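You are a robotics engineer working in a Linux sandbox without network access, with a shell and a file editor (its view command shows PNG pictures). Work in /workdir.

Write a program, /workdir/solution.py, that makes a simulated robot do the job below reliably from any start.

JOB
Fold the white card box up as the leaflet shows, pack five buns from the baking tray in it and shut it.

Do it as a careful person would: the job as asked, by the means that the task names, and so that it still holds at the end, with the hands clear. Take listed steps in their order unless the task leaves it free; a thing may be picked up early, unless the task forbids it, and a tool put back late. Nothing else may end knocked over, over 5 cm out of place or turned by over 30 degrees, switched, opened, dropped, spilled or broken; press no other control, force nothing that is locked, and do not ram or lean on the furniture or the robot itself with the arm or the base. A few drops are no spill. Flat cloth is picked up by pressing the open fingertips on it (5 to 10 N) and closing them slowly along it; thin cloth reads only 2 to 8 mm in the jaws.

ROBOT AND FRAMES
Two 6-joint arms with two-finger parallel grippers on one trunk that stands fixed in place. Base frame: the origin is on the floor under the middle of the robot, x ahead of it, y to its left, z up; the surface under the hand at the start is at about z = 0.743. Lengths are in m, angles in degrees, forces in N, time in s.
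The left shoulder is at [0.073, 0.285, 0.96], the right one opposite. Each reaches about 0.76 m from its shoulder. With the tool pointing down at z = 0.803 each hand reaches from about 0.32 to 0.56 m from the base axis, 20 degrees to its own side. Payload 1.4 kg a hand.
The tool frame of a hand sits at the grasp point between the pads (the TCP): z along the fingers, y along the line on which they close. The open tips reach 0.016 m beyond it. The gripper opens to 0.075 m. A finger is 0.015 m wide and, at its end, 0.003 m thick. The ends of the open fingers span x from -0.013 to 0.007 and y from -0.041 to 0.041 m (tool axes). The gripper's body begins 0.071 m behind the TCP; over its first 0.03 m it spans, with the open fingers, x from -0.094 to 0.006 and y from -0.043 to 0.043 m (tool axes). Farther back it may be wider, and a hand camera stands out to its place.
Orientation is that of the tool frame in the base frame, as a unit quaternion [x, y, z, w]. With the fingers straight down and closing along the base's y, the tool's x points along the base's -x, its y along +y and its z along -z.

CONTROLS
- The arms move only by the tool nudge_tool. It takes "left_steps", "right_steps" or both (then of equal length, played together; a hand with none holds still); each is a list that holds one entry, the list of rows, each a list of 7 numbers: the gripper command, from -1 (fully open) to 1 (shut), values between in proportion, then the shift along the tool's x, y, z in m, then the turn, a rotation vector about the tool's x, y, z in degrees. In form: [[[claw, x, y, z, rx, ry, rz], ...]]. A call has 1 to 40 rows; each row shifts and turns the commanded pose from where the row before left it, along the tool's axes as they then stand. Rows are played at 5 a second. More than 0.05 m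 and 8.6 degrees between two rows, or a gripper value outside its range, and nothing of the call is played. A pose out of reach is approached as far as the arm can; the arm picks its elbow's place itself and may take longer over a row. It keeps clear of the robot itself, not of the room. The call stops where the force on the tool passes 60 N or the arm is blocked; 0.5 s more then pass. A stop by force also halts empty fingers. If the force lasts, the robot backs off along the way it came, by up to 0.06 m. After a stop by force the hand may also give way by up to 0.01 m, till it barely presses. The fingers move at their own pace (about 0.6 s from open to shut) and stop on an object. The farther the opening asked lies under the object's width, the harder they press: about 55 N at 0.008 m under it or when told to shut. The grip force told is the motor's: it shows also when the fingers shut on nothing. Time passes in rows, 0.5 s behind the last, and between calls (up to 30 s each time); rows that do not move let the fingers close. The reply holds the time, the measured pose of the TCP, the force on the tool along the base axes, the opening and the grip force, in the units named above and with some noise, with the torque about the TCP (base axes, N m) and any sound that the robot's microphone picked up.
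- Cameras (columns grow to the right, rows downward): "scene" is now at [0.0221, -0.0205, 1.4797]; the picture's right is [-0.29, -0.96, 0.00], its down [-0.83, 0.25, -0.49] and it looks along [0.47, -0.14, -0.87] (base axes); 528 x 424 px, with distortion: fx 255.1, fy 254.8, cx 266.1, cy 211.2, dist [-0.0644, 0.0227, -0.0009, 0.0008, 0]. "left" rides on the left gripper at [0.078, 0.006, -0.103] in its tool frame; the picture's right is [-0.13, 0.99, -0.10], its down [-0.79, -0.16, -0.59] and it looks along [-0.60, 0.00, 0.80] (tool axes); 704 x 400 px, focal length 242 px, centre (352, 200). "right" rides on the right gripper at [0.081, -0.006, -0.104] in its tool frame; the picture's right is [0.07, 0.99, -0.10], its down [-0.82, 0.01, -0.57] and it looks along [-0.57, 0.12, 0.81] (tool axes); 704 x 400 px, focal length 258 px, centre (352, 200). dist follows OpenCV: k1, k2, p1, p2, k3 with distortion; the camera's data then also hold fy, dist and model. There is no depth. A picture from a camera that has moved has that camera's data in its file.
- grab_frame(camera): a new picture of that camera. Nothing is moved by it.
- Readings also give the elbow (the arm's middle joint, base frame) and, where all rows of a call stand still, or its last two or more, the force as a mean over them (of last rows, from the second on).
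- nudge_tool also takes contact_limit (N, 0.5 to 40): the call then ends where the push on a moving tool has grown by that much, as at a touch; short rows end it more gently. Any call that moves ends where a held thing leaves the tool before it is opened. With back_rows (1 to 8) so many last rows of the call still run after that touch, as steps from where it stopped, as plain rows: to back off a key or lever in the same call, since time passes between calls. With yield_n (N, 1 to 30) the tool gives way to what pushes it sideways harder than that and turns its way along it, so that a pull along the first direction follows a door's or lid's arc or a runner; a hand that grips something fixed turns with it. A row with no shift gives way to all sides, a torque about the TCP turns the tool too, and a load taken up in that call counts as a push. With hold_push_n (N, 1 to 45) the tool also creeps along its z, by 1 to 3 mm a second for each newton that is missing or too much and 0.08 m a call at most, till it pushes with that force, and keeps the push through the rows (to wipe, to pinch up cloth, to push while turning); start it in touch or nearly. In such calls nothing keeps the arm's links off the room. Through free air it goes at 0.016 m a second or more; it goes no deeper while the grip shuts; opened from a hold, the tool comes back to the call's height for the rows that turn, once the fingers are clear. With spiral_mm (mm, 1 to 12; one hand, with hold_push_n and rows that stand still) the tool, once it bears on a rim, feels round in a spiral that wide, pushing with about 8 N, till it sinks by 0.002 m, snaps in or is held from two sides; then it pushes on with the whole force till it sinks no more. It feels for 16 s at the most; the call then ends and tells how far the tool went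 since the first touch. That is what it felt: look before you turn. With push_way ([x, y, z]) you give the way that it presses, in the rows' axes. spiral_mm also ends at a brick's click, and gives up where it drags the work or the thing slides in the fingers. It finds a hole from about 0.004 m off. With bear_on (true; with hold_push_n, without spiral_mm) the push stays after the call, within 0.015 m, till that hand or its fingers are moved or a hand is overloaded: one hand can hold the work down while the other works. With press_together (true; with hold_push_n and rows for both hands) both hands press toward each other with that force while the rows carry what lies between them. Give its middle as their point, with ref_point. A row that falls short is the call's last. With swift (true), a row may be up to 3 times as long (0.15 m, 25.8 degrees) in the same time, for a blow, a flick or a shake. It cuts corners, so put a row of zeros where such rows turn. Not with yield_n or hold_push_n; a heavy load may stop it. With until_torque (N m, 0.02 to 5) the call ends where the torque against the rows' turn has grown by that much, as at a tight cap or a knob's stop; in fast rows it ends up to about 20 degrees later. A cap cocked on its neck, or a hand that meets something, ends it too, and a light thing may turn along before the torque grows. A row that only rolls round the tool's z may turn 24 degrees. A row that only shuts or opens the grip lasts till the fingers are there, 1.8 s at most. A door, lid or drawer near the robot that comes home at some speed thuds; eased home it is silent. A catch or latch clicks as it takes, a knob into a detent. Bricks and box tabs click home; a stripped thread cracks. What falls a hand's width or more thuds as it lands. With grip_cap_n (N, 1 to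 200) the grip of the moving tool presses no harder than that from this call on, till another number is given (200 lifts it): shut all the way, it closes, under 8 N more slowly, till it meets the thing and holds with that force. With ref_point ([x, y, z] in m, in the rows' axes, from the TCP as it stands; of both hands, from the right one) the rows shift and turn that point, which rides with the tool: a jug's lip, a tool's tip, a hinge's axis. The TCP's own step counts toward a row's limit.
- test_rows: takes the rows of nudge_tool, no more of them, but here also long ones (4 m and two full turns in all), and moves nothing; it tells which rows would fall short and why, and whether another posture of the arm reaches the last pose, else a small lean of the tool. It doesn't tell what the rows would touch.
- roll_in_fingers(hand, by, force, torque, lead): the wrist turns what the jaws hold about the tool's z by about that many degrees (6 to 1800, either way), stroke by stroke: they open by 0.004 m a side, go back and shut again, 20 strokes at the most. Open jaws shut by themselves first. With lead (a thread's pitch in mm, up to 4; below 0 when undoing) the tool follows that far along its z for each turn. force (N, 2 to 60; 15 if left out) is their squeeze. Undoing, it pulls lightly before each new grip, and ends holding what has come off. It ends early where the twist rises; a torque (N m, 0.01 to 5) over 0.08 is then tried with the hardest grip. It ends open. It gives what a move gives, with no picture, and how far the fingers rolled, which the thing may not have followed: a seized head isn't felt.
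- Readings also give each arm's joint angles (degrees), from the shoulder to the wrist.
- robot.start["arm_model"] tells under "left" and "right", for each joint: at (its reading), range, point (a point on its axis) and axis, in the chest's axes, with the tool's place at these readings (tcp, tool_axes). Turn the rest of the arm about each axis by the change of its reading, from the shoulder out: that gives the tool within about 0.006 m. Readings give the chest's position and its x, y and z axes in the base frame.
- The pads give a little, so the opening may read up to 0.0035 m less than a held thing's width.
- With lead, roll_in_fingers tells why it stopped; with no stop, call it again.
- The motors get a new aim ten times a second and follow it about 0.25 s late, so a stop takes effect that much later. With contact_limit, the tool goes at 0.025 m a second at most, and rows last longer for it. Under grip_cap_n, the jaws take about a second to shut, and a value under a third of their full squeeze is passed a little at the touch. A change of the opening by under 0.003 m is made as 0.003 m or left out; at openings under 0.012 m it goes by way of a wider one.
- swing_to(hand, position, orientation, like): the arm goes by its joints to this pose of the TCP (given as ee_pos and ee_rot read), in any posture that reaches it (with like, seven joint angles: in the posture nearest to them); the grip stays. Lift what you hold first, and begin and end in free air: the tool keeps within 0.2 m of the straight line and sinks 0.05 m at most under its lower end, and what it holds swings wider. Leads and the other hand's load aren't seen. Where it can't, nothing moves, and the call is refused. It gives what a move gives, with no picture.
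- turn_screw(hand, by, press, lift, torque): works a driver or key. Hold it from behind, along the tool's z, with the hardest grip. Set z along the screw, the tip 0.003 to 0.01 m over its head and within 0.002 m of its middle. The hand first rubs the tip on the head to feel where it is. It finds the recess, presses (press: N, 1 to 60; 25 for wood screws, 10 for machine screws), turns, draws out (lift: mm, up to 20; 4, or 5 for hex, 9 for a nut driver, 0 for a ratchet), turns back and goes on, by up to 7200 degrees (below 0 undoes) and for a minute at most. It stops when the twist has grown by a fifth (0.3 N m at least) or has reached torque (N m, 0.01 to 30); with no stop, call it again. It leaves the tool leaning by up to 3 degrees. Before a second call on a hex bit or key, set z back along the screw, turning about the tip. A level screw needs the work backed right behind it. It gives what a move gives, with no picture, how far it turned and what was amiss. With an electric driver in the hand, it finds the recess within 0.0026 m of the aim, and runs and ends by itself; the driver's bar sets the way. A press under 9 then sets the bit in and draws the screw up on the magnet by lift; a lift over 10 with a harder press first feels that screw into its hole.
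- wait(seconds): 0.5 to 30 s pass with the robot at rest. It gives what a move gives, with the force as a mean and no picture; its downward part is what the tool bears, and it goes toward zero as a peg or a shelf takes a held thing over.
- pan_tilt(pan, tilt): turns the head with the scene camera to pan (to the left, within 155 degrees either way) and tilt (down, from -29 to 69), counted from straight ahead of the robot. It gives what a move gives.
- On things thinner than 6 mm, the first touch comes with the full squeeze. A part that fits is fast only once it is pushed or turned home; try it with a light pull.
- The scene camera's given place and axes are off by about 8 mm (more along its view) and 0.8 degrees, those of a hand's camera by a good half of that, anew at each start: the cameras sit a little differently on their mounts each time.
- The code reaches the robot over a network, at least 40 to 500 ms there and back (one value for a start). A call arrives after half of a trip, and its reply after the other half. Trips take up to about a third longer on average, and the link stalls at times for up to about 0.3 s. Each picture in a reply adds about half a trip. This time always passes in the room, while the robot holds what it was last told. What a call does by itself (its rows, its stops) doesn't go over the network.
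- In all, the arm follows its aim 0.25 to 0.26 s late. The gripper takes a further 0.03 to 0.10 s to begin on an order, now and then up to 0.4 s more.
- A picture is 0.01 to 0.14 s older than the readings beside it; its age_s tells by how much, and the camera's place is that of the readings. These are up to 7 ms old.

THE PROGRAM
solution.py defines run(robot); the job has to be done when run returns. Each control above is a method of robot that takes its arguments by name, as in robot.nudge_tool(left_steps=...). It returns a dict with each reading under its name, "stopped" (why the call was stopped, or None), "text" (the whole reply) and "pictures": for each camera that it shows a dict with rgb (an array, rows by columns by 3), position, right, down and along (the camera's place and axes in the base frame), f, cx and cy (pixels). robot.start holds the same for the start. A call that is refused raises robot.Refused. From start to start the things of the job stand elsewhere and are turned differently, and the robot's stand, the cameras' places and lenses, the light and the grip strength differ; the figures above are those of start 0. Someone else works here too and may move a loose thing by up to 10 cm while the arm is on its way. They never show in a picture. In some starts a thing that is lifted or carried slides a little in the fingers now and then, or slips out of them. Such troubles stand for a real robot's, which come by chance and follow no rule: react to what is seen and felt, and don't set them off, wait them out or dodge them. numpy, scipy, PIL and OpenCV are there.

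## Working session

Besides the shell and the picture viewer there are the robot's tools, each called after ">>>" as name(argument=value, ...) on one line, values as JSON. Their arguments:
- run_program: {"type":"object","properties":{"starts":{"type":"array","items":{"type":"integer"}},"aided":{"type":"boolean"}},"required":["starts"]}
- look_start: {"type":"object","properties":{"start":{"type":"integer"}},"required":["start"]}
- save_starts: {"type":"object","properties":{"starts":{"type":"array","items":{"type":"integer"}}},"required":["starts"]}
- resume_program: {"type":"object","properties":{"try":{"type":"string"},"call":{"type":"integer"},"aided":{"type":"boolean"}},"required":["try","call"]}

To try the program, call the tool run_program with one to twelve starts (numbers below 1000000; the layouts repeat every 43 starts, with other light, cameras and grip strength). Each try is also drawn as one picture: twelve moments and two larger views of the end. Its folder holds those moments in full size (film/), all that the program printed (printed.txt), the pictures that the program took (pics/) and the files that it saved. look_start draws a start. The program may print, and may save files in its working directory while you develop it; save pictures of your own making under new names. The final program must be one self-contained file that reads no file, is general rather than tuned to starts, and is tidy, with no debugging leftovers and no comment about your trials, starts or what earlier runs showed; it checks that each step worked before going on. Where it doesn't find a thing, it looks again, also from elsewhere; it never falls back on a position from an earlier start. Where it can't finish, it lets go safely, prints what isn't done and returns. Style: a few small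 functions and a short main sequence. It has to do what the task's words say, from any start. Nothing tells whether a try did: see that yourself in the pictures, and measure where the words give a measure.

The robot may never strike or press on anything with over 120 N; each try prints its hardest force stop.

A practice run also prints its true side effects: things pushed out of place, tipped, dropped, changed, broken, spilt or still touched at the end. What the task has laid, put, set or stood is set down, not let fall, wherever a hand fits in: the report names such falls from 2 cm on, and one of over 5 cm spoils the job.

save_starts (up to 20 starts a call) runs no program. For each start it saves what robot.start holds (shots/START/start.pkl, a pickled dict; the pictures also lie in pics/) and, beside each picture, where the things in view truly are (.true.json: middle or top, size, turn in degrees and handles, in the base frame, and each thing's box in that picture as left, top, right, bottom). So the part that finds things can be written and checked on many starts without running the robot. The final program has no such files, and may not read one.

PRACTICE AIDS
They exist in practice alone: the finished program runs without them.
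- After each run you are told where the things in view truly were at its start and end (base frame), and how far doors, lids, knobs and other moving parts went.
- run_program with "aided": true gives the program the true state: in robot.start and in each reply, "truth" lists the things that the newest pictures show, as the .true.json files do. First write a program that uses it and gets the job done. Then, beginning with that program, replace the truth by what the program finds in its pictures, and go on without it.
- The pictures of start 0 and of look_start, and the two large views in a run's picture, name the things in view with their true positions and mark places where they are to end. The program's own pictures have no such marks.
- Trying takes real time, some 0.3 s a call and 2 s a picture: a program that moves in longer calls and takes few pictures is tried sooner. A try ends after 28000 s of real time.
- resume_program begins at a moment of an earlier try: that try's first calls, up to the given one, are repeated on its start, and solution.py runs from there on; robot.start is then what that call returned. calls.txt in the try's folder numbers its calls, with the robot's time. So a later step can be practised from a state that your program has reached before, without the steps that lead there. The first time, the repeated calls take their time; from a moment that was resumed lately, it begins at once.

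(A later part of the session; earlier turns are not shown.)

```bash
cd /workdir && cat core.py see.py
```

```text
import itertools
import math
import re
from contextlib import suppress

import cv2
import numpy as np
from numpy.linalg import inv, norm
from scipy.ndimage import binary_opening, distance_transform_edt, label
from scipy.optimize import least_squares
from scipy.spatial.transform import Rotation

# ---------------------------------------------------------------- frames (4 x 4, mm, degrees)

X, Y, Z = 0, 1, 2


def sin(angle):
    return math.sin(math.radians(angle))


def cos(angle):
    return math.cos(math.radians(angle))


def shift(x=0.0, y=0.0, z=0.0):
    frame = np.eye(4)
    frame[:3, 3] = x, y, z
    return frame


def turn(axis, angle):
    frame = np.eye(4)
    i, j = (axis + 1) % 3, (axis + 2) % 3
    c, s = cos(angle), sin(angle)
    frame[i, i], frame[i, j], frame[j, i], frame[j, j] = c, -s, s, c
    return frame


def twist(frame):
    """A frame as six numbers: its shift and its rotation vector."""
    return np.r_[frame[:3, 3], Rotation.from_matrix(frame[:3, :3]).as_rotvec(degrees=True)]


def untwist(six):
    frame = shift(*six[:3])
    frame[:3, :3] = Rotation.from_rotvec(six[3:6], degrees=True).as_matrix()
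    return frame


def raised_to(level, frame):
    return shift(z=max(0, level - frame[Z, 3])) @ frame


def carry(frame, points):
    return np.asarray(points, float) @ frame[:3, :3].T + frame[:3, 3]


# ---------------------------------------------------------------- the box

def mirrored(half):
    return half + [(-x, y) for x, y in half[::-1]]


def flipped(outline):
    return [(-x, y) for x, y in outline[::-1]]


FRONT_EAR = [(47.3, 0), (47.3, 38.5), (36.5, 59.2), (2.5, 59.2), (2.5, 0)]
BACK_EAR = [(47.3, 0), (47.3, 36.5), (36.5, 56.2), (2.5, 56.2), (2.5, 0)]
WING = [(175.3, 0), (159.3, 40.7), (51, 40.7), (23.3, 26.5), (9, 13), (5.4, 0)]
SIDE = mirrored([(93.2, 0), (93.2, 49.5)])

# Panel: parent, place of its crease on the parent (x, y, heading), outline.
# A panel's x runs along its crease, its y away from the crease, its z out of its inner face.
PANELS = {
    "base": (None, (0, 0, 0), mirrored([(91.5, -96.5), (91.5, 96.5)])),
    "left side": ("base", (-91.5, 0, 90), SIDE),
    "right side": ("base", (91.5, 0, -90), SIDE),
    "left front ear": ("left side", (-93.2, 0, 90), FRONT_EAR),
    "right front ear": ("right side", (93.2, 0, -90), flipped(FRONT_EAR)),
    "left back ear": ("left side", (93.2, 0, -90), flipped(BACK_EAR)),
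    "right back ear": ("right side", (-93.2, 0, 90), BACK_EAR),
    "front wall": ("base", (0, -96.5, 180), mirrored([(93, 0), (93, 49)])),
    "wall top": ("front wall", (0, 49, 0), mirrored([(88, 0), (88, 6.7)])),
    "inner wall": ("wall top", (0, 6.7, 0), mirrored([(88, 0), (86, 45.7), (69, 45.7), (67, 48.7), (35, 48.7), (33, 45.7)])),
    "back wall": ("base", (0, 96.5, 0), mirrored([(91, 0), (91, 49.8)])),
    "lid": ("back wall", (0, 49.8, 0), mirrored([(87, 0), (87, 182.3)])),
    "left lid wing": ("lid", (-87, 0, 90), WING),
    "right lid wing": ("lid", (87, 0, -90), flipped(WING)),
    "lid flap": ("lid", (0, 182.3, 0), mirrored([(81, 0), (70, 40.4)])),
}


class Box:
    """Where the box is (the middle of its base) and how far each crease is folded."""

    def __init__(self, pose):
        self.pose = self.home = pose
        self.angles = dict.fromkeys(PANELS, 0.0)
        self.loose = {}  # the creases worked since they were last seen, with the angles that they had then

    def expect(self, name, angle):
        self.angles[name] = max(angle, self.loose.setdefault(name, self.angles[name]))

    def crease(self, name):
        parent, (x, y, heading), _ = PANELS[name]
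        return (self.panel(parent) if parent else self.pose) @ shift(x, y) @ turn(Z, heading)

    def panel(self, name):
        return self.crease(name) @ turn(X, self.angles[name])

    def corners(self, name):
        return carry(self.panel(name), np.pad(PANELS[name][2], ((0, 0), (0, 1))))

    def level(self, height):
        return self.pose[Z, 3] + height

    def is_at(self, pose, within):
        off = twist(inv(self.pose) @ pose)
        return norm(off[:2]) < within and abs(off[5]) < within / 3


def carried_by(name):
    return [name] + [other for child in PANELS if PANELS[child][0] == name for other in carried_by(child)]


def depth(name):
    return max(y for _, y in PANELS[name][2])


# ---------------------------------------------------------------- the arms

OPEN = 75
TOOL = shift(z=16) @ turn(Y, 180)  # the TCP in a hand's frame, which lies between the tips, z up the fingers
STIFFNESS = np.radians([80e3, 80e3, 80e3, 10e3, 10e3, 10e3]) * np.pi / 180
FRICTION = np.array([0.13, 0.25, 0.25, 0.2, 0.2, 0.2])  # degrees by which each joint trails its aim
STRAIN = np.array([24, 24, 8.9, 24, 24, 24, 222])  # how far the aim may lead each joint (degrees) and the tips (mm)
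UPPER_ARM, FOREARM, ELBOW_CRANK = 264.0, 252.3, 13.8
HAND = [(0, 45, 0), (0, -45, 0), (0, 60, 95), (0, -60, 95), (92, 58, 95), (92, -58, 95), (-100, 0, 120)]


class Failed(Exception):
    pass


class Arm:
    def __init__(self, robot, side):
        model = robot.start["arm_model"][side]
        self.robot, self.side, self.reply = robot, side, robot.start
        self.foot = shift(*1000 * np.add(model["point"][0], robot.start["chest position"])[:2], 1000 * robot.start["chest position"][2])
        self.limits = np.delete(model["range"], 2, axis=0)
        self.offsets = self.usual = self.lag = np.zeros(6)
        self.bracket = self.drift = np.eye(4)
        self.body = 170  # how far ahead the robot's body is taken to reach
        self.daring = 1  # the part of STRAIN that the robot allows
        self.sent, self.width, self.clicked = self.reading(), self.opening(), False
        self.forget()

    def forget(self):
        self.queue, self.aim, self.load = [], self.pose(), np.zeros((3, 4))

    def fail(self, why):
        self.forget()
        raise Failed(f"the {self.side} arm {why}")

    def opening(self):
        return 1000 * self.reply[self.side + "_gripper_width"]

    def grip(self):
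        return self.reply[self.side + "_grasp_force"]

    def reading(self):
        tcp = shift(*np.multiply(1000, self.reply[self.side + "_ee_pos"]))
        tcp[:3, :3] = Rotation.from_quat(self.reply[self.side + "_ee_rot"]).as_matrix()
        return self.drift @ tcp @ inv(TOOL)

    def pose(self):
        return self.forward(self.joints(self.reading()) + self.offsets)

    def correct(self, play):
        self.offsets = self.usual + play
        self.aim, self.sent = self.pose(), self.forward(self.joints(self.reading()) + self.lag)

    def rebase(self, move):
        self.foot, self.drift, self.sent, self.aim = move @ self.foot, move @ self.drift, move @ self.sent, move @ self.aim

    def forward(self, q):
        elbow = self.foot @ turn(Z, -q[0]) @ shift(20) @ turn(Y, q[1]) @ shift(z=UPPER_ARM)
        wrist = elbow @ turn(Y, q[2] - ELBOW_CRANK) @ shift(z=FOREARM) @ turn(Y, q[3] + ELBOW_CRANK - 180)
        return wrist @ shift(z=-74) @ turn(X, q[4] - 90) @ turn(Z, q[5]) @ shift(-44, 0, -182.7)

    def joints(self, pose):
        wrist = inv(self.foot) @ pose @ shift(44, 0, 182.7)
        swing = -math.degrees(math.atan2(wrist[Y, 3], wrist[X, 3]))
        wrist = turn(Z, swing) @ wrist
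        pitch = math.atan2(wrist[X, Z], wrist[Z, Z])
        out, up = wrist[X, 3] + 74 * math.sin(pitch) - 20, wrist[Z, 3] + 74 * math.cos(pitch)
        bend = math.acos(np.clip((out ** 2 + up ** 2 - UPPER_ARM ** 2 - FOREARM ** 2) / (2 * UPPER_ARM * FOREARM), -1, 1))
        rise = math.atan2(out, up) - math.atan2(FOREARM * math.sin(bend), UPPER_ARM + FOREARM * math.cos(bend))
        q = np.degrees([rise, bend, pitch - rise - bend, -math.asin(wrist[Y, Z]), math.atan2(wrist[Y, X], wrist[Y, Y])])
        return np.r_[swing, q + [0, ELBOW_CRANK, 180 - ELBOW_CRANK, 90, 0]]

    def levers(self, q):
        """How a degree of each joint changes the hand's frame."""
        return np.array([self.forward(q + nudge) - self.forward(q - nudge) for nudge in np.eye(6) / 2])[:, :3]

    def needed_push(self, most):
        """The force that would bring the hand to its aim against what now holds it back."""
        levers = self.levers(self.joints(self.aim))[..., 3]
        push = self.load[:, 3] + np.linalg.solve(levers.T / STIFFNESS @ levers + np.eye(3), (self.aim - self.pose())[:3, 3])
        return push / max(1, norm(push) / most)

    def ease(self, poses):
        """Degrees by which the joints stay clear of their ends, and of a stretched elbow, over these poses."""
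        q = np.array([self.joints(pose) - self.offsets for pose in poses])
        return min((q - self.limits[:, 0]).min(), (self.limits[:, 1] - q).min(), (q[:, 2].min() - 35) / 2)

    def handiest(self, poses, ways, plenty=8):
        """The first of these turns of the hand in which it takes all the poses with ease."""
        return max(ways, key=lambda way: min(plenty, self.ease([pose @ way for pose in poses]), *(4 + self.room(pose @ way) / 4 for pose in poses)))

    def room(self, pose):
        """How far the hand keeps from the robot's body, in mm."""
        parts = carry(inv(self.drift) @ pose, HAND)
        return np.maximum(parts[:, X] - self.body, parts[:, Z] - 890).min()

    def command(self, q, load):
        """Where to aim the soft joints so that they overcome their friction and exert a load.
        Where that aim would lie in the robot's body, the push is slanted a little outward, and then lessened."""
        levers = self.levers(q)
        for give in np.linspace(0, 2, 21):
            beyond = min(1, 2 - give) * np.tensordot(levers, load - np.outer([min(1, give) / 5, 0, 0], load[Z])) / STIFFNESS
            strain = np.r_[abs(beyond), norm(beyond @ levers[..., 3])] / STRAIN / self.daring
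            pose = self.forward(q - self.offsets + self.lag + beyond / max(1, *strain))
            if self.room(pose) > 0:
                break
        return pose

    def to(self, pose=None, width=None, push=(0, 0, 0), at=(0, 0, 0), step=30, rows=1):
        """Queue a straight move, at whose end the hand exerts the force `push` at its point `at`."""
        start, before = self.aim, self.load
        self.aim, self.load = start if pose is None else pose, np.outer(push, [*at, 1])
        self.width = self.width if width is None else width
        way = twist(inv(start) @ self.aim)
        rows = math.ceil(max(rows, norm(way[:3]) / step, norm(way[3:]) / 8, norm(push - before[:, 3]) / 7))
        q = self.joints(start)
        for part in np.arange(1, rows + 1) / rows:
            goal = start @ untwist(way * part)
            if self.ease([goal]) < -3:
                self.fail("can't reach its work")
            self.lag, q = np.clip(self.lag + self.joints(goal) - q, -FRICTION, FRICTION), self.joints(goal)
            self.queue.append((self.command(q, before + part * (self.load - before)), self.width))
        return self

    def over(self, pose, level):
        """A pose raised to the height `level`, and leaned about the tips as far as the arm needs it."""
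        heading, raised = turn(Z, -self.joints(pose)[0]), raised_to(level, pose)
        axis = pose[:3, :3].T @ heading[:3, Y]
        return raised @ self.handiest([raised], [untwist([0, 0, 0, *-lean * axis]) for lean in range(0, 45, 4)], 3)

    def travel(self, pose, level, width=OPEN):
        """Queue a move to a pose by way of the height `level`, or as high as the arm gets."""
        ends = self.aim, pose
        level = next((level - less for less in range(0, 120, 20) if self.ease([self.over(end, level - less) for end in ends]) > 0), level)
        if self.aim[Z, 3] < level:
            self.to(self.over(self.aim, level))
        here, there = self.joints(self.aim), self.joints(self.over(pose, level))
        for q in np.linspace(here, there, 2 + int(max(norm(there - here) / 8, norm((pose - self.aim)[:2, 3]) / 45)))[1:]:
            self.to(raised_to(level, self.forward(q)), width, step=48)
        return self.to(pose)

    def go(self, grip=200):
        """Play what is queued, squeezing with at most `grip` N."""
        while self.queue:
            rows, sent = [], self.sent
            while len(rows) < min(40, len(self.queue)):
                pose, width = self.queue[len(rows)]
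                way = twist(inv(sent @ TOOL) @ pose @ TOOL)
                parts = math.ceil(max(1, norm(way[:3]) / 49, norm(way[3:]) / 8.5))
                sent = sent @ TOOL @ untwist(way / parts) @ inv(TOOL)
                if parts > 1:
                    self.queue.insert(len(rows), (sent, width))
                rows.append(np.r_[np.clip(1 - 2 * width / OPEN, -1, 1), way[:3] / parts / 1000, way[3:] / parts].tolist())
            verdict = self.robot.test_rows(**{self.side + "_steps": [rows]})["text"]
            if self.side + " hand would fall short" in verdict:
                self.body += 12 * ("robot's body" in verdict and self.body < 200)
                self.fail("has no room for its work")
            self.reply = self.robot.nudge_tool(**{self.side + "_steps": [rows]}, grip_cap_n=grip)
            cut_short = re.search(r"as far as the arm can: row (\d+)", self.reply["text"])
            played = int(cut_short[1]) if cut_short else len(rows)
            self.sent = self.queue[played - 1][0]
            self.clicked |= "click" in verdict + self.reply["text"]
            if self.reply["stopped"]:
                self.daring = max(0.9, self.daring - 0.035 * ("blocked" in self.reply["stopped"]))
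                self.other.reply = self.reply
                self.sent, self.other.sent = self.reading(), self.other.reading()
                self.fail("lost its hold" if "left the tool" in self.reply["stopped"] else "was stopped on its way")
            del self.queue[:played]


# ---------------------------------------------------------------- seeing

FINGER = [(x, y, z) for z, xs, ys in ((-3, (-9, 8), (35, 43)), (35, (-9, 36), (35, 56)), (90, (-14, 80), (35, 76))) for x in xs for y in ys]
GRIPPER = [FINGER, np.multiply(FINGER, [1, -1, 1]), [(x, y, z) for x in (-14, 95) for y in (-76, 76) for z in (80, 125)]]
HELD = [(x, y, z) for x in (-22, 22) for y in (-38, 38) for z in (-3, 35)]
TABLE = 742
PLAY = (0.15, 0.2, 0.25, 0.4, 0.5, 0.3)  # degrees by which the joints' offsets change from pose to pose
SLACK = np.array([0.5, 0.4, 0.6, 3, 3, 3])  # and how large they may be
SLOTS = [[(x, -92.4), (x + 35.5, -92.4), (x + 35.5, -88.3), (x, -88.3)] for x in (-68.5, 33)]


def unit(vectors):
    return vectors / (norm(vectors, axis=-1, keepdims=True) + 1e-9)


def pick(image, pixels):
    return cv2.remap(image, np.float32(pixels), None, cv2.INTER_LINEAR)


def marks_on(name):
    """Points on a panel's edges as rows of x, y, the edge's direction, and whether it is a crease."""
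    hinges = [(x, y, -sin(heading), cos(heading)) for parent, (x, y, heading), _ in PANELS.values() if parent == name]
    rows = []
    for loop in [PANELS[name][2]] + ([slot[::-1] for slot in SLOTS] if name == "base" else []):
< truncated lines 327-426 >
..., axis=1)) & (strength >= np.roll(strength, -1, axis=1)) & (abs(steps) < steps[-1])
        peaks &= in_sight[:, None] & (sample(self.clear, -4) * sample(self.clear, 4) > 0.99)
        likely = np.where(grooved, sample(self.card, 0), sample(self.card, -3) * (1 - 0.7 * outermost * sample(self.card, 3)))
        return pixels, across, in_sight, peaks * likely * strength / (sample(self.hazy, 0) + 1)


def slopes_of(view, box, place, state, names):
    """How each mark's pixel moves with each number of the state."""
    eye, moves = view.camera()[:3, 3], []
    for nudge in np.eye(len(state) + 1)[:, :-1]:
        place(state + 0.01 * nudge)
        moves.append(view.pixels(edges_of(box, eye, names)[0]))
    return 100 * (np.array(moves[:-1]) - moves[-1])


def fit_roughly(view, box, place, state, names):
    """Search widely for the state that has card inside the box's outline and none outside."""
    dice, spread = np.random.default_rng(0), 2.0
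    for blur in (14, 10, 7, 5, 4, 3):
        place(state)
        pixels, across, kinds, in_sight = view.marks(box, names)
        used = np.flatnonzero(in_sight & (kinds == 3))[::2]
        if len(used) < 10:
            break
        tries = spread * dice.normal(size=(3000, len(state))) * dice.random((3000, 1)) ** 0.5
        spots = pixels[used] + np.tensordot(tries, slopes_of(view, box, place, state, names)[:, used], 1)
        card, reach = cv2.GaussianBlur(view.card, (0, 0), blur / 1.5), blur * across[used]
        scores = ((pick(card, spots - reach) - pick(card, spots + reach)) * pick(view.clear, spots + reach)).sum(1) - 0.3 * ((state + tries) ** 2).sum(1)
        state, spread = state + tries[scores.argmax()], 0.65 * spread
    return state


def fit(views, box, place, state, names):
    """Refine the state till the box's edges lie on those in the views. Returns the share of them that were found."""
    for slack in (0.5, 0.3, 0.15, 0.05, 0, 0):
        rows, errors, count, steps = [], [], 0, np.linspace(-1, 1, 61) * (4 + 30 * slack)
        for view in views:
            place(state)
            _, across, in_sight, likeness = view.profiles(box, steps, names)
            slopes = (slopes_of(view, box, place, state, names) * across).sum(2).T
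            likeness = likeness * np.exp(-(steps / (2 * slack * norm(slopes, axis=1, keepdims=True) + 3)) ** 4)
            found = likeness.max(1) > 0.07 + 0.15 * slack
            rows.append(slopes[found])
            errors.append(steps[likeness.argmax(1)][found])
            count += in_sight.sum()
        rows, errors, change = np.concatenate(rows), np.concatenate(errors), 0 * state
        for scale in np.geomspace(1 + 15 * slack, 0.7 + 3 * slack, 8):
            weights = 0.25 / (scale ** 2 + (errors - rows @ change) ** 2)
            change = np.linalg.solve(rows.T * weights @ rows + np.eye(len(state)), rows.T * weights @ errors - state)
        state = state + change
    place(state)
    return (abs(errors - rows @ change) < 1.5).sum() / max(count, 90)


def true_up_bracket(arm, views):
    """Shift the hand camera so that the open fingertips lie where it sees them, dark in all the views."""
    tips, view, seen = np.array([[-5.2, -39, 0], [-5.2, 39, 0]]), views[0], []
    brightest = np.max([view.rgb for view in views], axis=(0, 3))
    for tip, behind in zip(view.pixels(tips, view.mount), view.pixels(tips + [3, 0, 10], view.mount)):
        ahead = (tip - behind) / norm(tip - behind)
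        patch = cv2.resize(cv2.getRectSubPix(brightest, (71, 71), tuple(tip)), None, fx=4, fy=4, interpolation=cv2.INTER_CUBIC)
        dark = np.uint8(patch < np.percentile(patch, [8, 55]).mean())
        blobs = cv2.connectedComponents(cv2.morphologyEx(dark, cv2.MORPH_OPEN, cv2.getStructuringElement(cv2.MORPH_ELLIPSE, (15, 15))))[1]
        finger = (np.argwhere(blobs == 1 + np.bincount(blobs[-1], minlength=2)[1:].argmax())[:, ::-1] + 0.5) / 4 - 35.5 + tip
        reach = finger @ ahead
        end = finger[reach > reach.max() - 2].mean(0)
        seen.append(end + ahead * (reach.max() - end @ ahead))
    move = shift(*least_squares(lambda by: (view.pixels(tips, shift(*by) @ view.mount) - seen).ravel(), np.zeros(3)).x)
    arm.bracket = move @ arm.bracket
    for view in views:
        view.mount = move @ view.mount


def glance(arm):
    arm.view = View(arm.robot.grab_frame(camera=arm.side)["pictures"][arm.side], arm)
    return arm.view


def views_from(arm, spots):
    """A view from each of the spots for which the arm has room."""
    for spot in spots:
        with suppress(Failed):
            arm.travel(spot, spot[Z, 3]).to().go()
            arm.correct(0)
            yield glance(arm)


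def match(views, box, moved, rise=0, slack=(0,) * 6, turned=3, loose=(), names=PANELS):
    """Fit the box's pose, the angles of the loose creases and the arm's joint offsets to the views.
    `moved`, `rise`, `turned` and `slack` tell how far off the box's place, height and heading and the offsets may be."""
    arm, pose, angles = views[0].arm, box.pose, dict(box.angles)
    usual, plays = arm.usual if arm else 0, np.concatenate([view.play / PLAY for view in views])
    doubt = np.r_[moved, moved, rise, min(moved / 3, turned), slack, PLAY * len(views), [4] * len(loose)]

    def place(state):
        numbers = state * doubt
        box.pose = pose @ shift(*numbers[:3]) @ turn(Z, numbers[3])
        box.angles.update({name: angles[name] + more for name, more in zip(loose, numbers[10 + len(plays):])})
        if arm:
            arm.usual = usual + numbers[4:10]
            for view, play in zip(views, numbers[10:10 + len(plays)].reshape(-1, 6)):
                view.play = play

    state = np.r_[np.zeros(10), plays, np.zeros(len(loose))]
    for view in views:
        view.card = view.cardness(box)
    if moved > 3 and len(views) == 1:
        state = fit_roughly(views[0], box, place, state, names)
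    return fit(views, box, place, state, names)


def support(views, box, name, angle, expected):
    """How well the views, and what is expected, bear out that a crease stands at this angle."""
    box.angles[name], total = angle, -min(2, ((angle - expected) / 20) ** 2)
    cut = np.concatenate([MARKS[part][:, 4] for part in carried_by(name)]) == 0
    for view in views:
        _, _, in_sight, likeness = view.profiles(box, np.linspace(-2.5, 2.5, 11), carried_by(name))
        total += (np.minimum(likeness.max(1), 0.2) - 0.06)[in_sight & cut].sum()
    return total


def locate(view, box, loose=()):
    """Find the box in a view by its steady panels, near where it was or else farther off."""
    before, steady = box.pose, [name for name in PANELS if not any(name in carried_by(other) for other in loose)]
    for moved in (6, 20, 45):
        view.share = match([view], box, moved, names=steady)
        if view.share > 0.48 + moved / 300:
            return True
        box.pose, view.play = before, np.zeros(6)
    return False


def read_angles(views, box):
    loose, box.loose = box.loose, {}
    for name, before in loose.items():
        expected = box.angles[name]
        angles = [angle for angle in range(-2, 102, 2) if min(before - 2, expected - 18) <= angle <= expected + 18]
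        box.angles[name] = max(angles, key=lambda angle: support(views, box, name, angle, expected))
    return match(views, box, 2, loose=loose)


def viewpoints(arm, box):
    """Poses near the hand's own from which it sees the box, and how the loose creases stand; the best first, and well apart."""
    def worth(pose):
        camera = pose @ arm.view.mount
        pixels, across, kinds, in_sight = arm.view.marks(box, camera=camera)
        ways = edges_of(box, camera[:3, 3])[1][in_sight & (kinds == 3), :2]
        worth = math.log(1 + np.linalg.eigvalsh(ways.T @ ways)[0]) - norm((pose - arm.aim)[:3, 3]) / 250
        for name, more in itertools.product(box.loose, (-16, 16)):
            box.angles[name] += more
            moves = ((arm.view.pixels(edges_of(box, camera[:3, 3])[0], camera) - pixels) * across).sum(1)
            box.angles[name] -= more
            worth += 0.6 * math.log(4 + (np.minimum(moves ** 2, 144) * np.where(kinds == 3, 1, 0.3))[in_sight].sum())
        return worth

    raised = raised_to(box.level(95), arm.aim)
    poses = [shift(x, y) @ raised for x in (-120, -60, 0, 60) for y in (-140, -70, 0, 70, 140)]
    apart = lambda pose: norm((pose - arm.other.aim)[:2, 3])
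    poses = [pose for pose in poses if apart(pose) >= min(220, apart(raised))]
    poses = sorted((pose for pose in poses if arm.ease([pose]) > 3 and 240 < pose[X, 3] < max(500, raised[X, 3] + 1)), key=worth)
    while poses:
        yield poses[-1]
        poses = [pose for pose in poses if abs(pose - poses[-1])[:2, 3].min() > 1]


def look(arm, box):
    """Bring the box's pose up to date and, if possible from two places, the angles of the loose creases."""
    fitting = (view for view in views_from(arm, viewpoints(arm, box)) if locate(view, box, box.loose))
    views = list(itertools.islice(fitting, 1 + bool(box.loose)))
    if not views:
        raise Failed("the box is not to be seen")
    share = read_angles(views, box)
    arm.correct(arm.view.play / 2)
    return share


def overlook(arm, box, level):
    arm.travel(shift(*box.pose[:3, 3]) @ shift(-40, 40, 120), box.level(level)).to().go()
    return glance(arm)


def card_at(view, box, points):
    spots = view.pixels(carry(box.pose, points))[None]
    return (pick(view.card, spots) * pick(view.clear, spots)).mean()


def approach(arm, box, pose, level=80, width=OPEN, grip=200):
    """Go to a pose close to the box, follow if that has moved, and take out what is left of the errors."""
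    spot = inv(box.pose) @ pose
    for _ in range(3):
        arm.travel(box.pose @ spot, box.level(level), width).to().go(grip)
        before = box.pose
        if locate(glance(arm), box):
            arm.correct(arm.view.play)
        if box.is_at(before, 12):
            return arm.view.share
    raise Failed("the box does not stay in its place")


def from_above(view, z, pitch=4):
    """The picture laid onto a level, and the place of each of its pixels."""
    places = np.stack(np.meshgrid(np.arange(0, 900, pitch), np.arange(-640, 880, pitch), [z], indexing="ij"), -1)[:, :, 0]
    pixels = np.float32(view.pixels(places.reshape(-1, 3))).reshape(*places.shape[:2], 2)
    return cv2.remap(view.rgb, pixels, None, cv2.INTER_LINEAR), places


def find_blank(view, box):
    """Search the table for the flat box's outline, white on its inner side."""
    image, places = from_above(view, TABLE)
    white = np.minimum(np.float32(image.min(2)) / (image.max(2) + np.float32(40)), 0.62)
    slopes, guesses = np.gradient(cv2.GaussianBlur(white, (0, 0), 1.2)), []
    slopes /= norm(slopes, axis=0) + 0.01
    for heading in range(-60, 61, 3):
        blank, shape = Box(turn(Z, heading)), np.zeros((201, 201), np.float32)
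        for name in PANELS:
            cv2.fillPoly(shape, [np.int32(blank.corners(name)[:, 1::-1] / 4 + 100.5)], 1)
        scores = sum(cv2.filter2D(slope, -1, outline) for slope, outline in zip(slopes, np.gradient(shape)))
        guesses.append((scores.max(), heading, *places[np.unravel_index(scores.argmax(), scores.shape)]))
    _, heading, *place = max(guesses)
    box.pose = shift(*place) @ turn(Z, heading)
    return match([view], box, 3, 3)


def calibrate(arm, box, spots, turned):
    """Learn the arm's joint offsets, and the box's pose by that arm, from several views."""
    views, arm.usual = [], np.zeros(6)
    for spot in spots:
        arm.travel(arm.over(shift(*box.pose[:3, 3]) @ spot, 0), box.level(110)).to().go()
        views.append(glance(arm))
    true_up_bracket(arm, views)
    for count, view in enumerate(views, 1):
        match([view], box, 20 / count, 8 / count, SLACK / count, turned)
        share = match(views[:count], box, 15, 6, SLACK, turned)
    arm.correct(0)
    return share


class Table:
    """What the head camera tells of the table: how far it reaches and where it is bare."""

    def __init__(self, robot):
        robot.pan_tilt(pan=8, tilt=58)
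        self.robot, self.drift = robot, np.eye(4)

    def view(self):
        view = View(self.robot.grab_frame(camera="scene")["pictures"]["scene"])
        view.mount = self.drift @ view.mount
        return view

    def follow(self, box):
        view = self.view()
        locate(view, box, ["back wall"])
        return view

    def chart(self, view, box):
        """Note how deep each place lies in other things, and how far beyond the edge."""
        image, places = from_above(view, box.level(0))
        self.origin, tint = places[0, 0], np.log(cv2.GaussianBlur(np.float32(image), (0, 0), 1) + 50)
        tint -= 0.85 * tint.mean(2, keepdims=True)
        under = np.zeros(image.shape[:2], np.uint8)
        for name in PANELS:
            cv2.fillPoly(under, [np.int32((box.corners(name) - self.origin)[:, 1::-1] / 4)], 1)
        away = distance_transform_edt(1 - under, 4)
        wood = np.median(tint[(away > 8) & (away < 50) & (places[..., X] > box.pose[X, 3] - 40)], axis=0)
        contrast = norm(np.median(tint[away == 0], axis=0) - wood)
        even = norm(np.concatenate(np.gradient(tint, axis=(0, 1)), 2), axis=2) < 0.12 * contrast
        unlike = norm(tint - wood, axis=2) / contrast
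        parts, _ = label(binary_opening(even & (unlike < 0.56), iterations=2))
        bare = np.isin(parts, 1 + np.flatnonzero(np.bincount(parts[(away < 40) & (unlike < 0.3)])[1:] > 150))
        top = cv2.fillConvexPoly(0 * under, cv2.convexHull(np.argwhere(bare)[:, ::-1]), 1)
        things = binary_opening((top > 0) & ~bare & (away > 10), iterations=6)
        self.beyond = np.float32(distance_transform_edt(1 - top, 4))
        self.within = np.float32(np.maximum(0, 16 - distance_transform_edt(~things, 4)) + distance_transform_edt(things, 4))

    def station(self, box, x, y, heading, swing, footing, reach=700):
        """The pose nearest to this one, turned by `swing` at most, in which the box is clear of other things,
        on the table for `footing` mm to each side, and within `reach` of the right shoulder."""
        whole = carry(inv(box.pose), edges_of(box, box.pose[:3, 3])[0])
        low, feet = whole[whole[:, Z] < 45], np.array([(x, y, 0) for x in (-footing, footing) for y in (-100, 200)])

        def pose(off):
            return shift(x + off[0], y + off[1], box.level(0)) @ turn(Z, heading + off[2])

        def cost(off):
            on = lambda chart, points: pick(chart, (carry(inv(self.drift) @ pose(off), points) - self.origin)[None, :, 1::-1] / 4).max()
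            overhang = 0.4 * on(self.beyond, feet) + 0.6 * on(self.beyond, feet.clip(-97, (97, 200, 0)))
            return norm(np.divide(off, (30, 40, 6))) ** 2 + on(self.within, low) + overhang + max(0, norm(pose(off)[:2, 3] - (60, -300)) - reach)

        return pose(min(itertools.product(range(-60, 91, 6), range(-80, 81, 8), range(-swing, swing + 1, 3)), key=cost))
```

```bash
cd /workdir && cat fold.py
```

```text
# ---------------------------------------------------------------- folding

LOCKED = dict.fromkeys(carried_by("front wall") + ["left side", "right side", "left front ear", "right front ear"], 89)
SPRUNG = {"front wall": 53, "wall top": 25, "inner wall": 75}
OVER_LID = 240


def park(arm):
    side = np.sign(arm.foot[Y, 3])
    arm.travel(shift(250, 500 * side, TABLE + OVER_LID) @ turn(Z, 40 * side), TABLE + OVER_LID).to().go()
    arm.correct(0)


def leans(*angles, rolls=(0, 180)):
    """Turns of the hand about its closing line, either way round, that keep the camera high."""
    ways = [turn(Y, angle) @ turn(Z, roll) for angle in angles for roll in rolls]
    return [way for way in ways if way[Z, X] < sin(26)]


def stance(spot, tilt, width):
    """The hand with one tip planted on a spot, tilted about that tip."""
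    return spot @ turn(X, tilt) @ shift(0, width / 2)


def lever(arm, box, name, along, way, goal, dip, squeeze, slant):
    """One stroke: plant a tip inside the crease, catch the panel's edge with the other finger and tilt."""
    start, flat, rim = box.angles[name], box.angles[name] < 8, 2 * (name == "front wall") * depth("wall top")
    inside = min((67 if flat else 64) - (depth(name) + rim) * cos(max(0, start - 5)), 32 if name == "inner wall" else depth(name) + 5)
    shut = max(19, 2 + inside * sin(goal) / sin(goal - 32), inside * cos(32) + depth(name) * cos(goal - 32))
    bite = [(-dip, 20, 11), (0, 12, 15), *[(tilt, 5, squeeze) for tilt in (3, 7, 11, 17)], (24, 5, 15), (32, 5, 11)]
    bend = [(0, 35, 8), (14, 8, 8), (24, 7, 8), (32, 7, 8)] if start < 30 else [(tilt, 22, 8) for tilt in (0, 14, 24, 32, 32)]

    def hand(tilt, width):
        return stance(box.crease(name) @ shift(along, -inside, 1.5), tilt, width) @ way

    def move(tilt, width, claw, press=49 if flat else 33, inward=slant, rows=3):
        push = box.crease(name)[:3, :3] @ [0, -inward * press, -press]
        return arm.to(hand(tilt, width), claw, push, (0, -way[Y, Y] * width / 2, 0), rows=rows)

    tilt = -dip * flat
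    approach(arm, box, shift(*box.crease(name)[:3, :3] @ [0, rim, 25]) @ hand(tilt, OPEN))
    box.expect(name, 15 * flat)
    arm.to(shift(z=10) @ hand(tilt, OPEN)).to(hand(tilt, OPEN), step=4)
    move(tilt, OPEN, OPEN, 36, 0).go()
    for tilt, closing, grip in bite if flat else bend:
        move(tilt, min(67, arm.opening()), max(shut, arm.opening() - closing)).go(grip)
        width = arm.opening()
        if norm((arm.pose() - arm.aim)[:2, 3]) > 30:
            arm.fail("skidded")
        if not flat:
            peak = tilt + math.degrees(math.acos(np.clip((width - inside * cos(tilt)) / (depth(name) + rim), -0.35, 1)))
            box.expect(name, 0.83 * peak - 31)
    move(tilt, width, arm.width, rows=8)
    for part in (0.25, 0.5, 0.75, 1):
        opened = width + (OPEN - width) * min(1, 1.5 * part)
        move(tilt * (1 - 0.8 * part), opened, opened, 22, 0, 1)
    arm.to().go(grip)


def crease(arm, box, name, along, goal, enough):
    """Lever a panel up toward `goal` degrees, stroke by stroke, till it springs back no further than about `enough`.
    The push is slanted more against an edge that slips off the finger, and less where the box skids."""
    station, slant = box.pose, 0.09
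    for dip, squeeze in ((2.5, 16), (2, 24), (3.5, 13), (1.5, 30), (3, 20)) * 4:
        if box.angles[name] > enough:
            return
        enough -= 2 * (box.angles[name] > enough - 12)
        if not box.is_at(station, 35):
            slide(arm, box, station)
        before, spot = box.pose, box.crease(name) @ shift(along, -25, 1.5)
        poses = [stance(spot, -5, OPEN), stance(spot, 0, OPEN) @ shift(z=80), stance(spot, 32, OPEN), stance(spot, 32, 20)]
        way = arm.handiest(poses, [way @ turn(Y, -5) @ shift(-15) for way in leans(0, 10, -10, 20, -20)], 4)
        with suppress(Failed):
            lever(arm, box, name, along, way, goal, dip, squeeze, slant)
        arm.to(width=OPEN, rows=2).to(shift(z=15) @ arm.aim).to().go()
        arm.correct(0)
        look(arm.to(arm.over(shift(z=70) @ stance(spot, 0, OPEN) @ way, 0)), box)
        slant = min(slant + (0.05 if box.is_at(before, 20) else -0.06), 0.3 if box.angles[name] < 8 else 0.1)
    raise Failed(f"the {name} would not fold")


def draw(arm, box, goal):
    """Feel down for the flat box and draw it to the goal under the fingertips."""
    arm.travel(shift(z=-65) @ arm.over(shift(*carry(box.pose, [0, 50, 80])), 0), box.level(80), 0).go(30)
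    for _ in range(4):
        arm.to(shift(z=arm.pose()[Z, 3] - arm.aim[Z, 3] - 5) @ arm.aim, push=(0, 0, -10), step=4).go(30)
    way = (goal - box.pose)[:2, 3]
    arm.to(arm.over(shift(*way) @ arm.aim, 0), push=(*5 * unit(way), -12), step=10).to(shift(z=20) @ arm.aim).go(30)
    box.pose = shift(*way) @ box.pose


def drag(arm, box, goal, sides, level=80):
    """Take the box by one of these raised sides and drag it to the goal."""
    holds = [inv(box.pose) @ box.panel(name) @ shift(along, 32) @ turn(X, upright * (90 - box.angles[name]) - 90) @ way
             for upright in (0.5, 1.2) for way in leans(0, 15, -15) for along in (0, 45, -45) for name in sides]
    hold = arm.handiest([box.pose, goal, shift(z=50) @ box.pose, shift(z=50) @ goal], holds)
    arm.travel(box.pose @ hold, box.level(level), 30).to(width=0, rows=4).go(30)
    for part in np.linspace(0, 1, 5):
        arm.to(box.pose @ untwist(twist(inv(box.pose) @ goal) * part) @ shift(z=1) @ hold, step=15)
    arm.to().to(width=30, rows=3).to(arm.aim @ shift(z=25)).to(arm.over(arm.aim @ shift(z=20), 0)).to(width=OPEN, rows=2).go(30)
    box.pose = goal


def slide(arm, box, goal):
    if box.is_at(goal, 15):
        return
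    sides = [name for name in ("left side", "right side") if box.angles[name] > 50]
    if sides:
        drag(arm, box, goal, sides)
    else:
        draw(arm, box, goal)
    look(arm, box)
    if not box.is_at(goal, 30):
        raise Failed("the box did not come along")


def pin(arm, box, spots, press=15):
    """Hold the box down with both tips, at the first of these spots that comes easily."""
    spot = box.pose @ arm.handiest([box.pose, shift(z=70) @ box.pose], spots)
    arm.travel(shift(z=14) @ spot, box.level(70), 0).to(spot, step=4).to(push=(0, 0, -press)).go(30)


def fold_ear(arm, box, name, peak):
    """Take an ear by its faces and roll it in about its crease, well past square."""
    side, up = PANELS[name][0], np.sign(PANELS[name][2][1][0])

    def hold(angle, stand=87):
        posed = Box(box.pose)
        posed.angles.update({side: stand, name: angle})
        return posed.panel(name) @ shift(33 * up, 40) @ turn(Y, 90 * up)

    def farthest(way):
        return next((angle - 5 for angle in range(int(start), peak, 5) if arm.ease([hold(angle) @ way]) < 2), peak)

    for shortfall in (13, 13, 16, 20, 24):
        if box.angles[name] > 0.6 * peak - shortfall:
            return
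        start, stand = box.angles[name] - 4, box.angles[side]
        way = max(turn(Z, 90), turn(Z, -90), key=farthest)
        end = farthest(way)
        arm.travel(arm.over(shift(*box.pose[:3, Y] * 150 * ("front" in name) + (0, 0, 60)) @ hold(start, stand) @ way, 0), box.level(90), 44)
        arm.travel(hold(start, stand) @ way, box.level(75), 44).to(width=0, rows=6).go(40)
        if arm.opening() > 1:
            box.expect(name, 0.6 * end)
            for angle in [*np.linspace(start, end, 20), *[end] * 18, *np.linspace(end, 0.6 * end, 8)]:
                arm.to(hold(angle) @ way)
        arm.to().to(width=25, rows=3).to(shift(z=40) @ arm.aim).go(40)
        look(arm, box)
    raise Failed(f"the {name} would not fold")


def roll_front(arm, box):
    """Raise the front wall with the outer finger and turn the inner wall down over the ears with the other.
    Then squeeze the two together, ease the grip, and press the tabs home with the body of the hand."""
    def hand(y, z, tilt, width, lean=22):
        return stance(box.pose @ shift(55, y - 96.5, z), tilt, width) @ turn(Y, -lean) @ turn(Z, 180)

    sweep = [(-57 * cos(a) + 20 * cos(max(a, 55)) - 2, 57 * sin(a) - 20 * sin(max(a, 55)), max(35, a - 40), OPEN) for a in np.linspace(box.angles["front wall"] - 3, 86, 6)]
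    sweep += [(3, 37, 46, OPEN), (3, 37, 46, OPEN), (-3, 38, 46, 58), (-4, 38, 42, 45), (-5, 38, 26, 39), (-5, 42, 8, 35)]
    sweep += [(-5, z, 0, 31) for z in (42, 39, 36, 32, 28, 25)] + [(-5, 20, 0, 27)]
    presses = [(22, 20, 40), (15, 24, 40)] + [(0, 14, 45), (0, 44, 45), (0, 14, 3), (0, 44, 3), (13, 27, 30), (0, 8, 7), (0, 44, 7), (13, 27, 7)] * 5
    approach(arm, box, hand(*sweep[0]) @ shift(0, 10, 55), 110)
    arm.to(hand(*sweep[0]) @ shift(0, 8)).go()
    for step in sweep:
        with suppress(Failed):
            arm.to(hand(*step), step[3], arm.needed_push(20 if step[2] else 27), rows=3).go(40)
    for width, press, grip in itertools.takewhile(lambda _: not arm.clicked, presses):
        with suppress(Failed):
            arm.to(hand(-2, 12, 0, max(width - 3, 10), 27), width, (0, 0, -press), (94, 0, 87), rows=5).go(grip)
    box.angles.update(LOCKED if arm.clicked else SPRUNG)
    with suppress(Failed):
        arm.to().go(8)
    arm.to(width=36, rows=3).to(shift(z=70) @ arm.aim).to(shift(y=-70) @ arm.aim).go(8)


def has_sprung_back(arm, box):
    view = overlook(arm, box, 120)
    return not locate(view, box, ["front wall"]) or card_at(view, box, [(x, -122, 40) for x in range(-70, 71, 10)]) > 0.5


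def lid_at(box, angle):
    """The lid's frame when the back wall and the lid are folded by `angle` together."""
    return box.crease("back wall") @ turn(X, min(angle, 90)) @ shift(0, depth("back wall")) @ turn(X, max(0, angle - 90))


def raise_back(arm, box, peak=94):
    """Lift the lid by its flap, so that the back wall's crease gives."""
    def hold(angle):
        return lid_at(box, angle) @ shift(0, depth("lid")) @ turn(X, box.angles["lid flap"] - angle / 10) @ shift(0, 20) @ turn(X, -90)

    start, ways = box.angles["back wall"], [shift(along) @ turn(Y, -lean) for along in (0, -40) for lean in (15, 25, 35, 45)]
    way = arm.handiest([shift(z=40) @ hold(start) @ shift(z=35), hold(start), hold(peak)], ways, 4)
    arm.travel(hold(start) @ shift(z=35) @ way, box.level(80 + 4 * start), 26).to(hold(start) @ way, step=10).to(width=0, rows=5).go(30)
    box.expect("back wall", 32)
    for angle in [*np.linspace(start, peak, 9)[1:], peak, peak, *np.linspace(peak, 52, 4)]:
        arm.to(hold(angle) @ way, push=arm.needed_push(6), rows=3).go(30)
    arm.to().to(width=26, rows=3).to(hold(angle) @ shift(z=40) @ way).to(width=OPEN, rows=2).go(30)


def behind_lid(box, angle):
    """The open hand with one tip on the lid's back; the other comes to lie behind the back wall."""
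    spot = carry(inv(box.pose) @ lid_at(box, angle), [0, np.interp(angle, (25, 70, 85, 95, 110, 140), (175, 162, 162, 95, 95, 68)), np.interp(angle, (25, 70), (-17, -2))])
    return stance(box.pose @ shift(*spot), np.interp(angle, (25, 85, 135, 162, 180), (-20, -42, -42, -30, -20)), OPEN + 6) @ turn(Y, -25)


def swing_lid(arm, box, start, end, most=8, step=7):
    for angle in np.linspace(start, end, 2 + int(abs(end - start) / step))[1:]:
        arm.to(behind_lid(box, angle), OPEN, arm.needed_push(most), (0, -OPEN / 2, 0), rows=2).go()


def before_box(box, y, z, tilt=22):
    """The shut hand at the front wall, the back of its rear finger about upright."""
    return box.pose @ shift(0, y, z) @ turn(X, tilt) @ turn(Y, -10)


def shut(arm, helper, box):
    """The arm pushes the lid over while the helper backs the box. Then the helper bends the flap down
    by its edge and gives way, as the arm presses the lid home."""
    helper.travel(before_box(box, -110, 38, 45), box.level(90), 0).to(before_box(box, -98, 38, 45)).go(30)
    arm.travel(behind_lid(box, 22) @ shift(0, 25), box.level(200)).go(30)
    swing_lid(arm, box, 22, 158)
    helper.to(before_box(box, -135, 55)).to(before_box(box, -132, 88)).go(30)
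    for y, z in (-115, 86), (-109, 78), (-103, 73), (-94, 68), (-86, 66), (-79, 66), (-73, 66), (-73, 64):
        helper.to(before_box(box, y, z), push=helper.needed_push(5), rows=2).go(30)
    swing_lid(arm, box, 158, 174, 14, 4)
    helper.to(before_box(box, -95, 62), step=3).to(before_box(box, -135, 75)).go(30)
    swing_lid(arm, box, 174, 184, 20, 4)


def stays_down(box, pressed, free):
    """How well the print on the lid lies in the later view where it lay in the first, or a few degrees higher."""
    def print_at(view, angle):
        spots = carry(lid_at(box, angle), [(x, y, 0) for x in range(-81, 82, 3) for y in range(95, 180, 3)])
        return np.log(pick(view.soft, view.pixels(spots)[None])[0]) @ [1, -1, 0]

    return max(np.corrcoef(print_at(pressed, 180), print_at(free, angle))[0, 1] for angle in range(176, 181))


def card_beside(box, before, after):
    """How much card has come to lie just outside a side, as where a wing has missed the box."""
    strips = [[(x, y, 50) for y in range(-70, -10, 5)] for x in (-114, 114)]
    return max(card_at(after, box, strip) - card_at(before, box, strip) for strip in strips)
```

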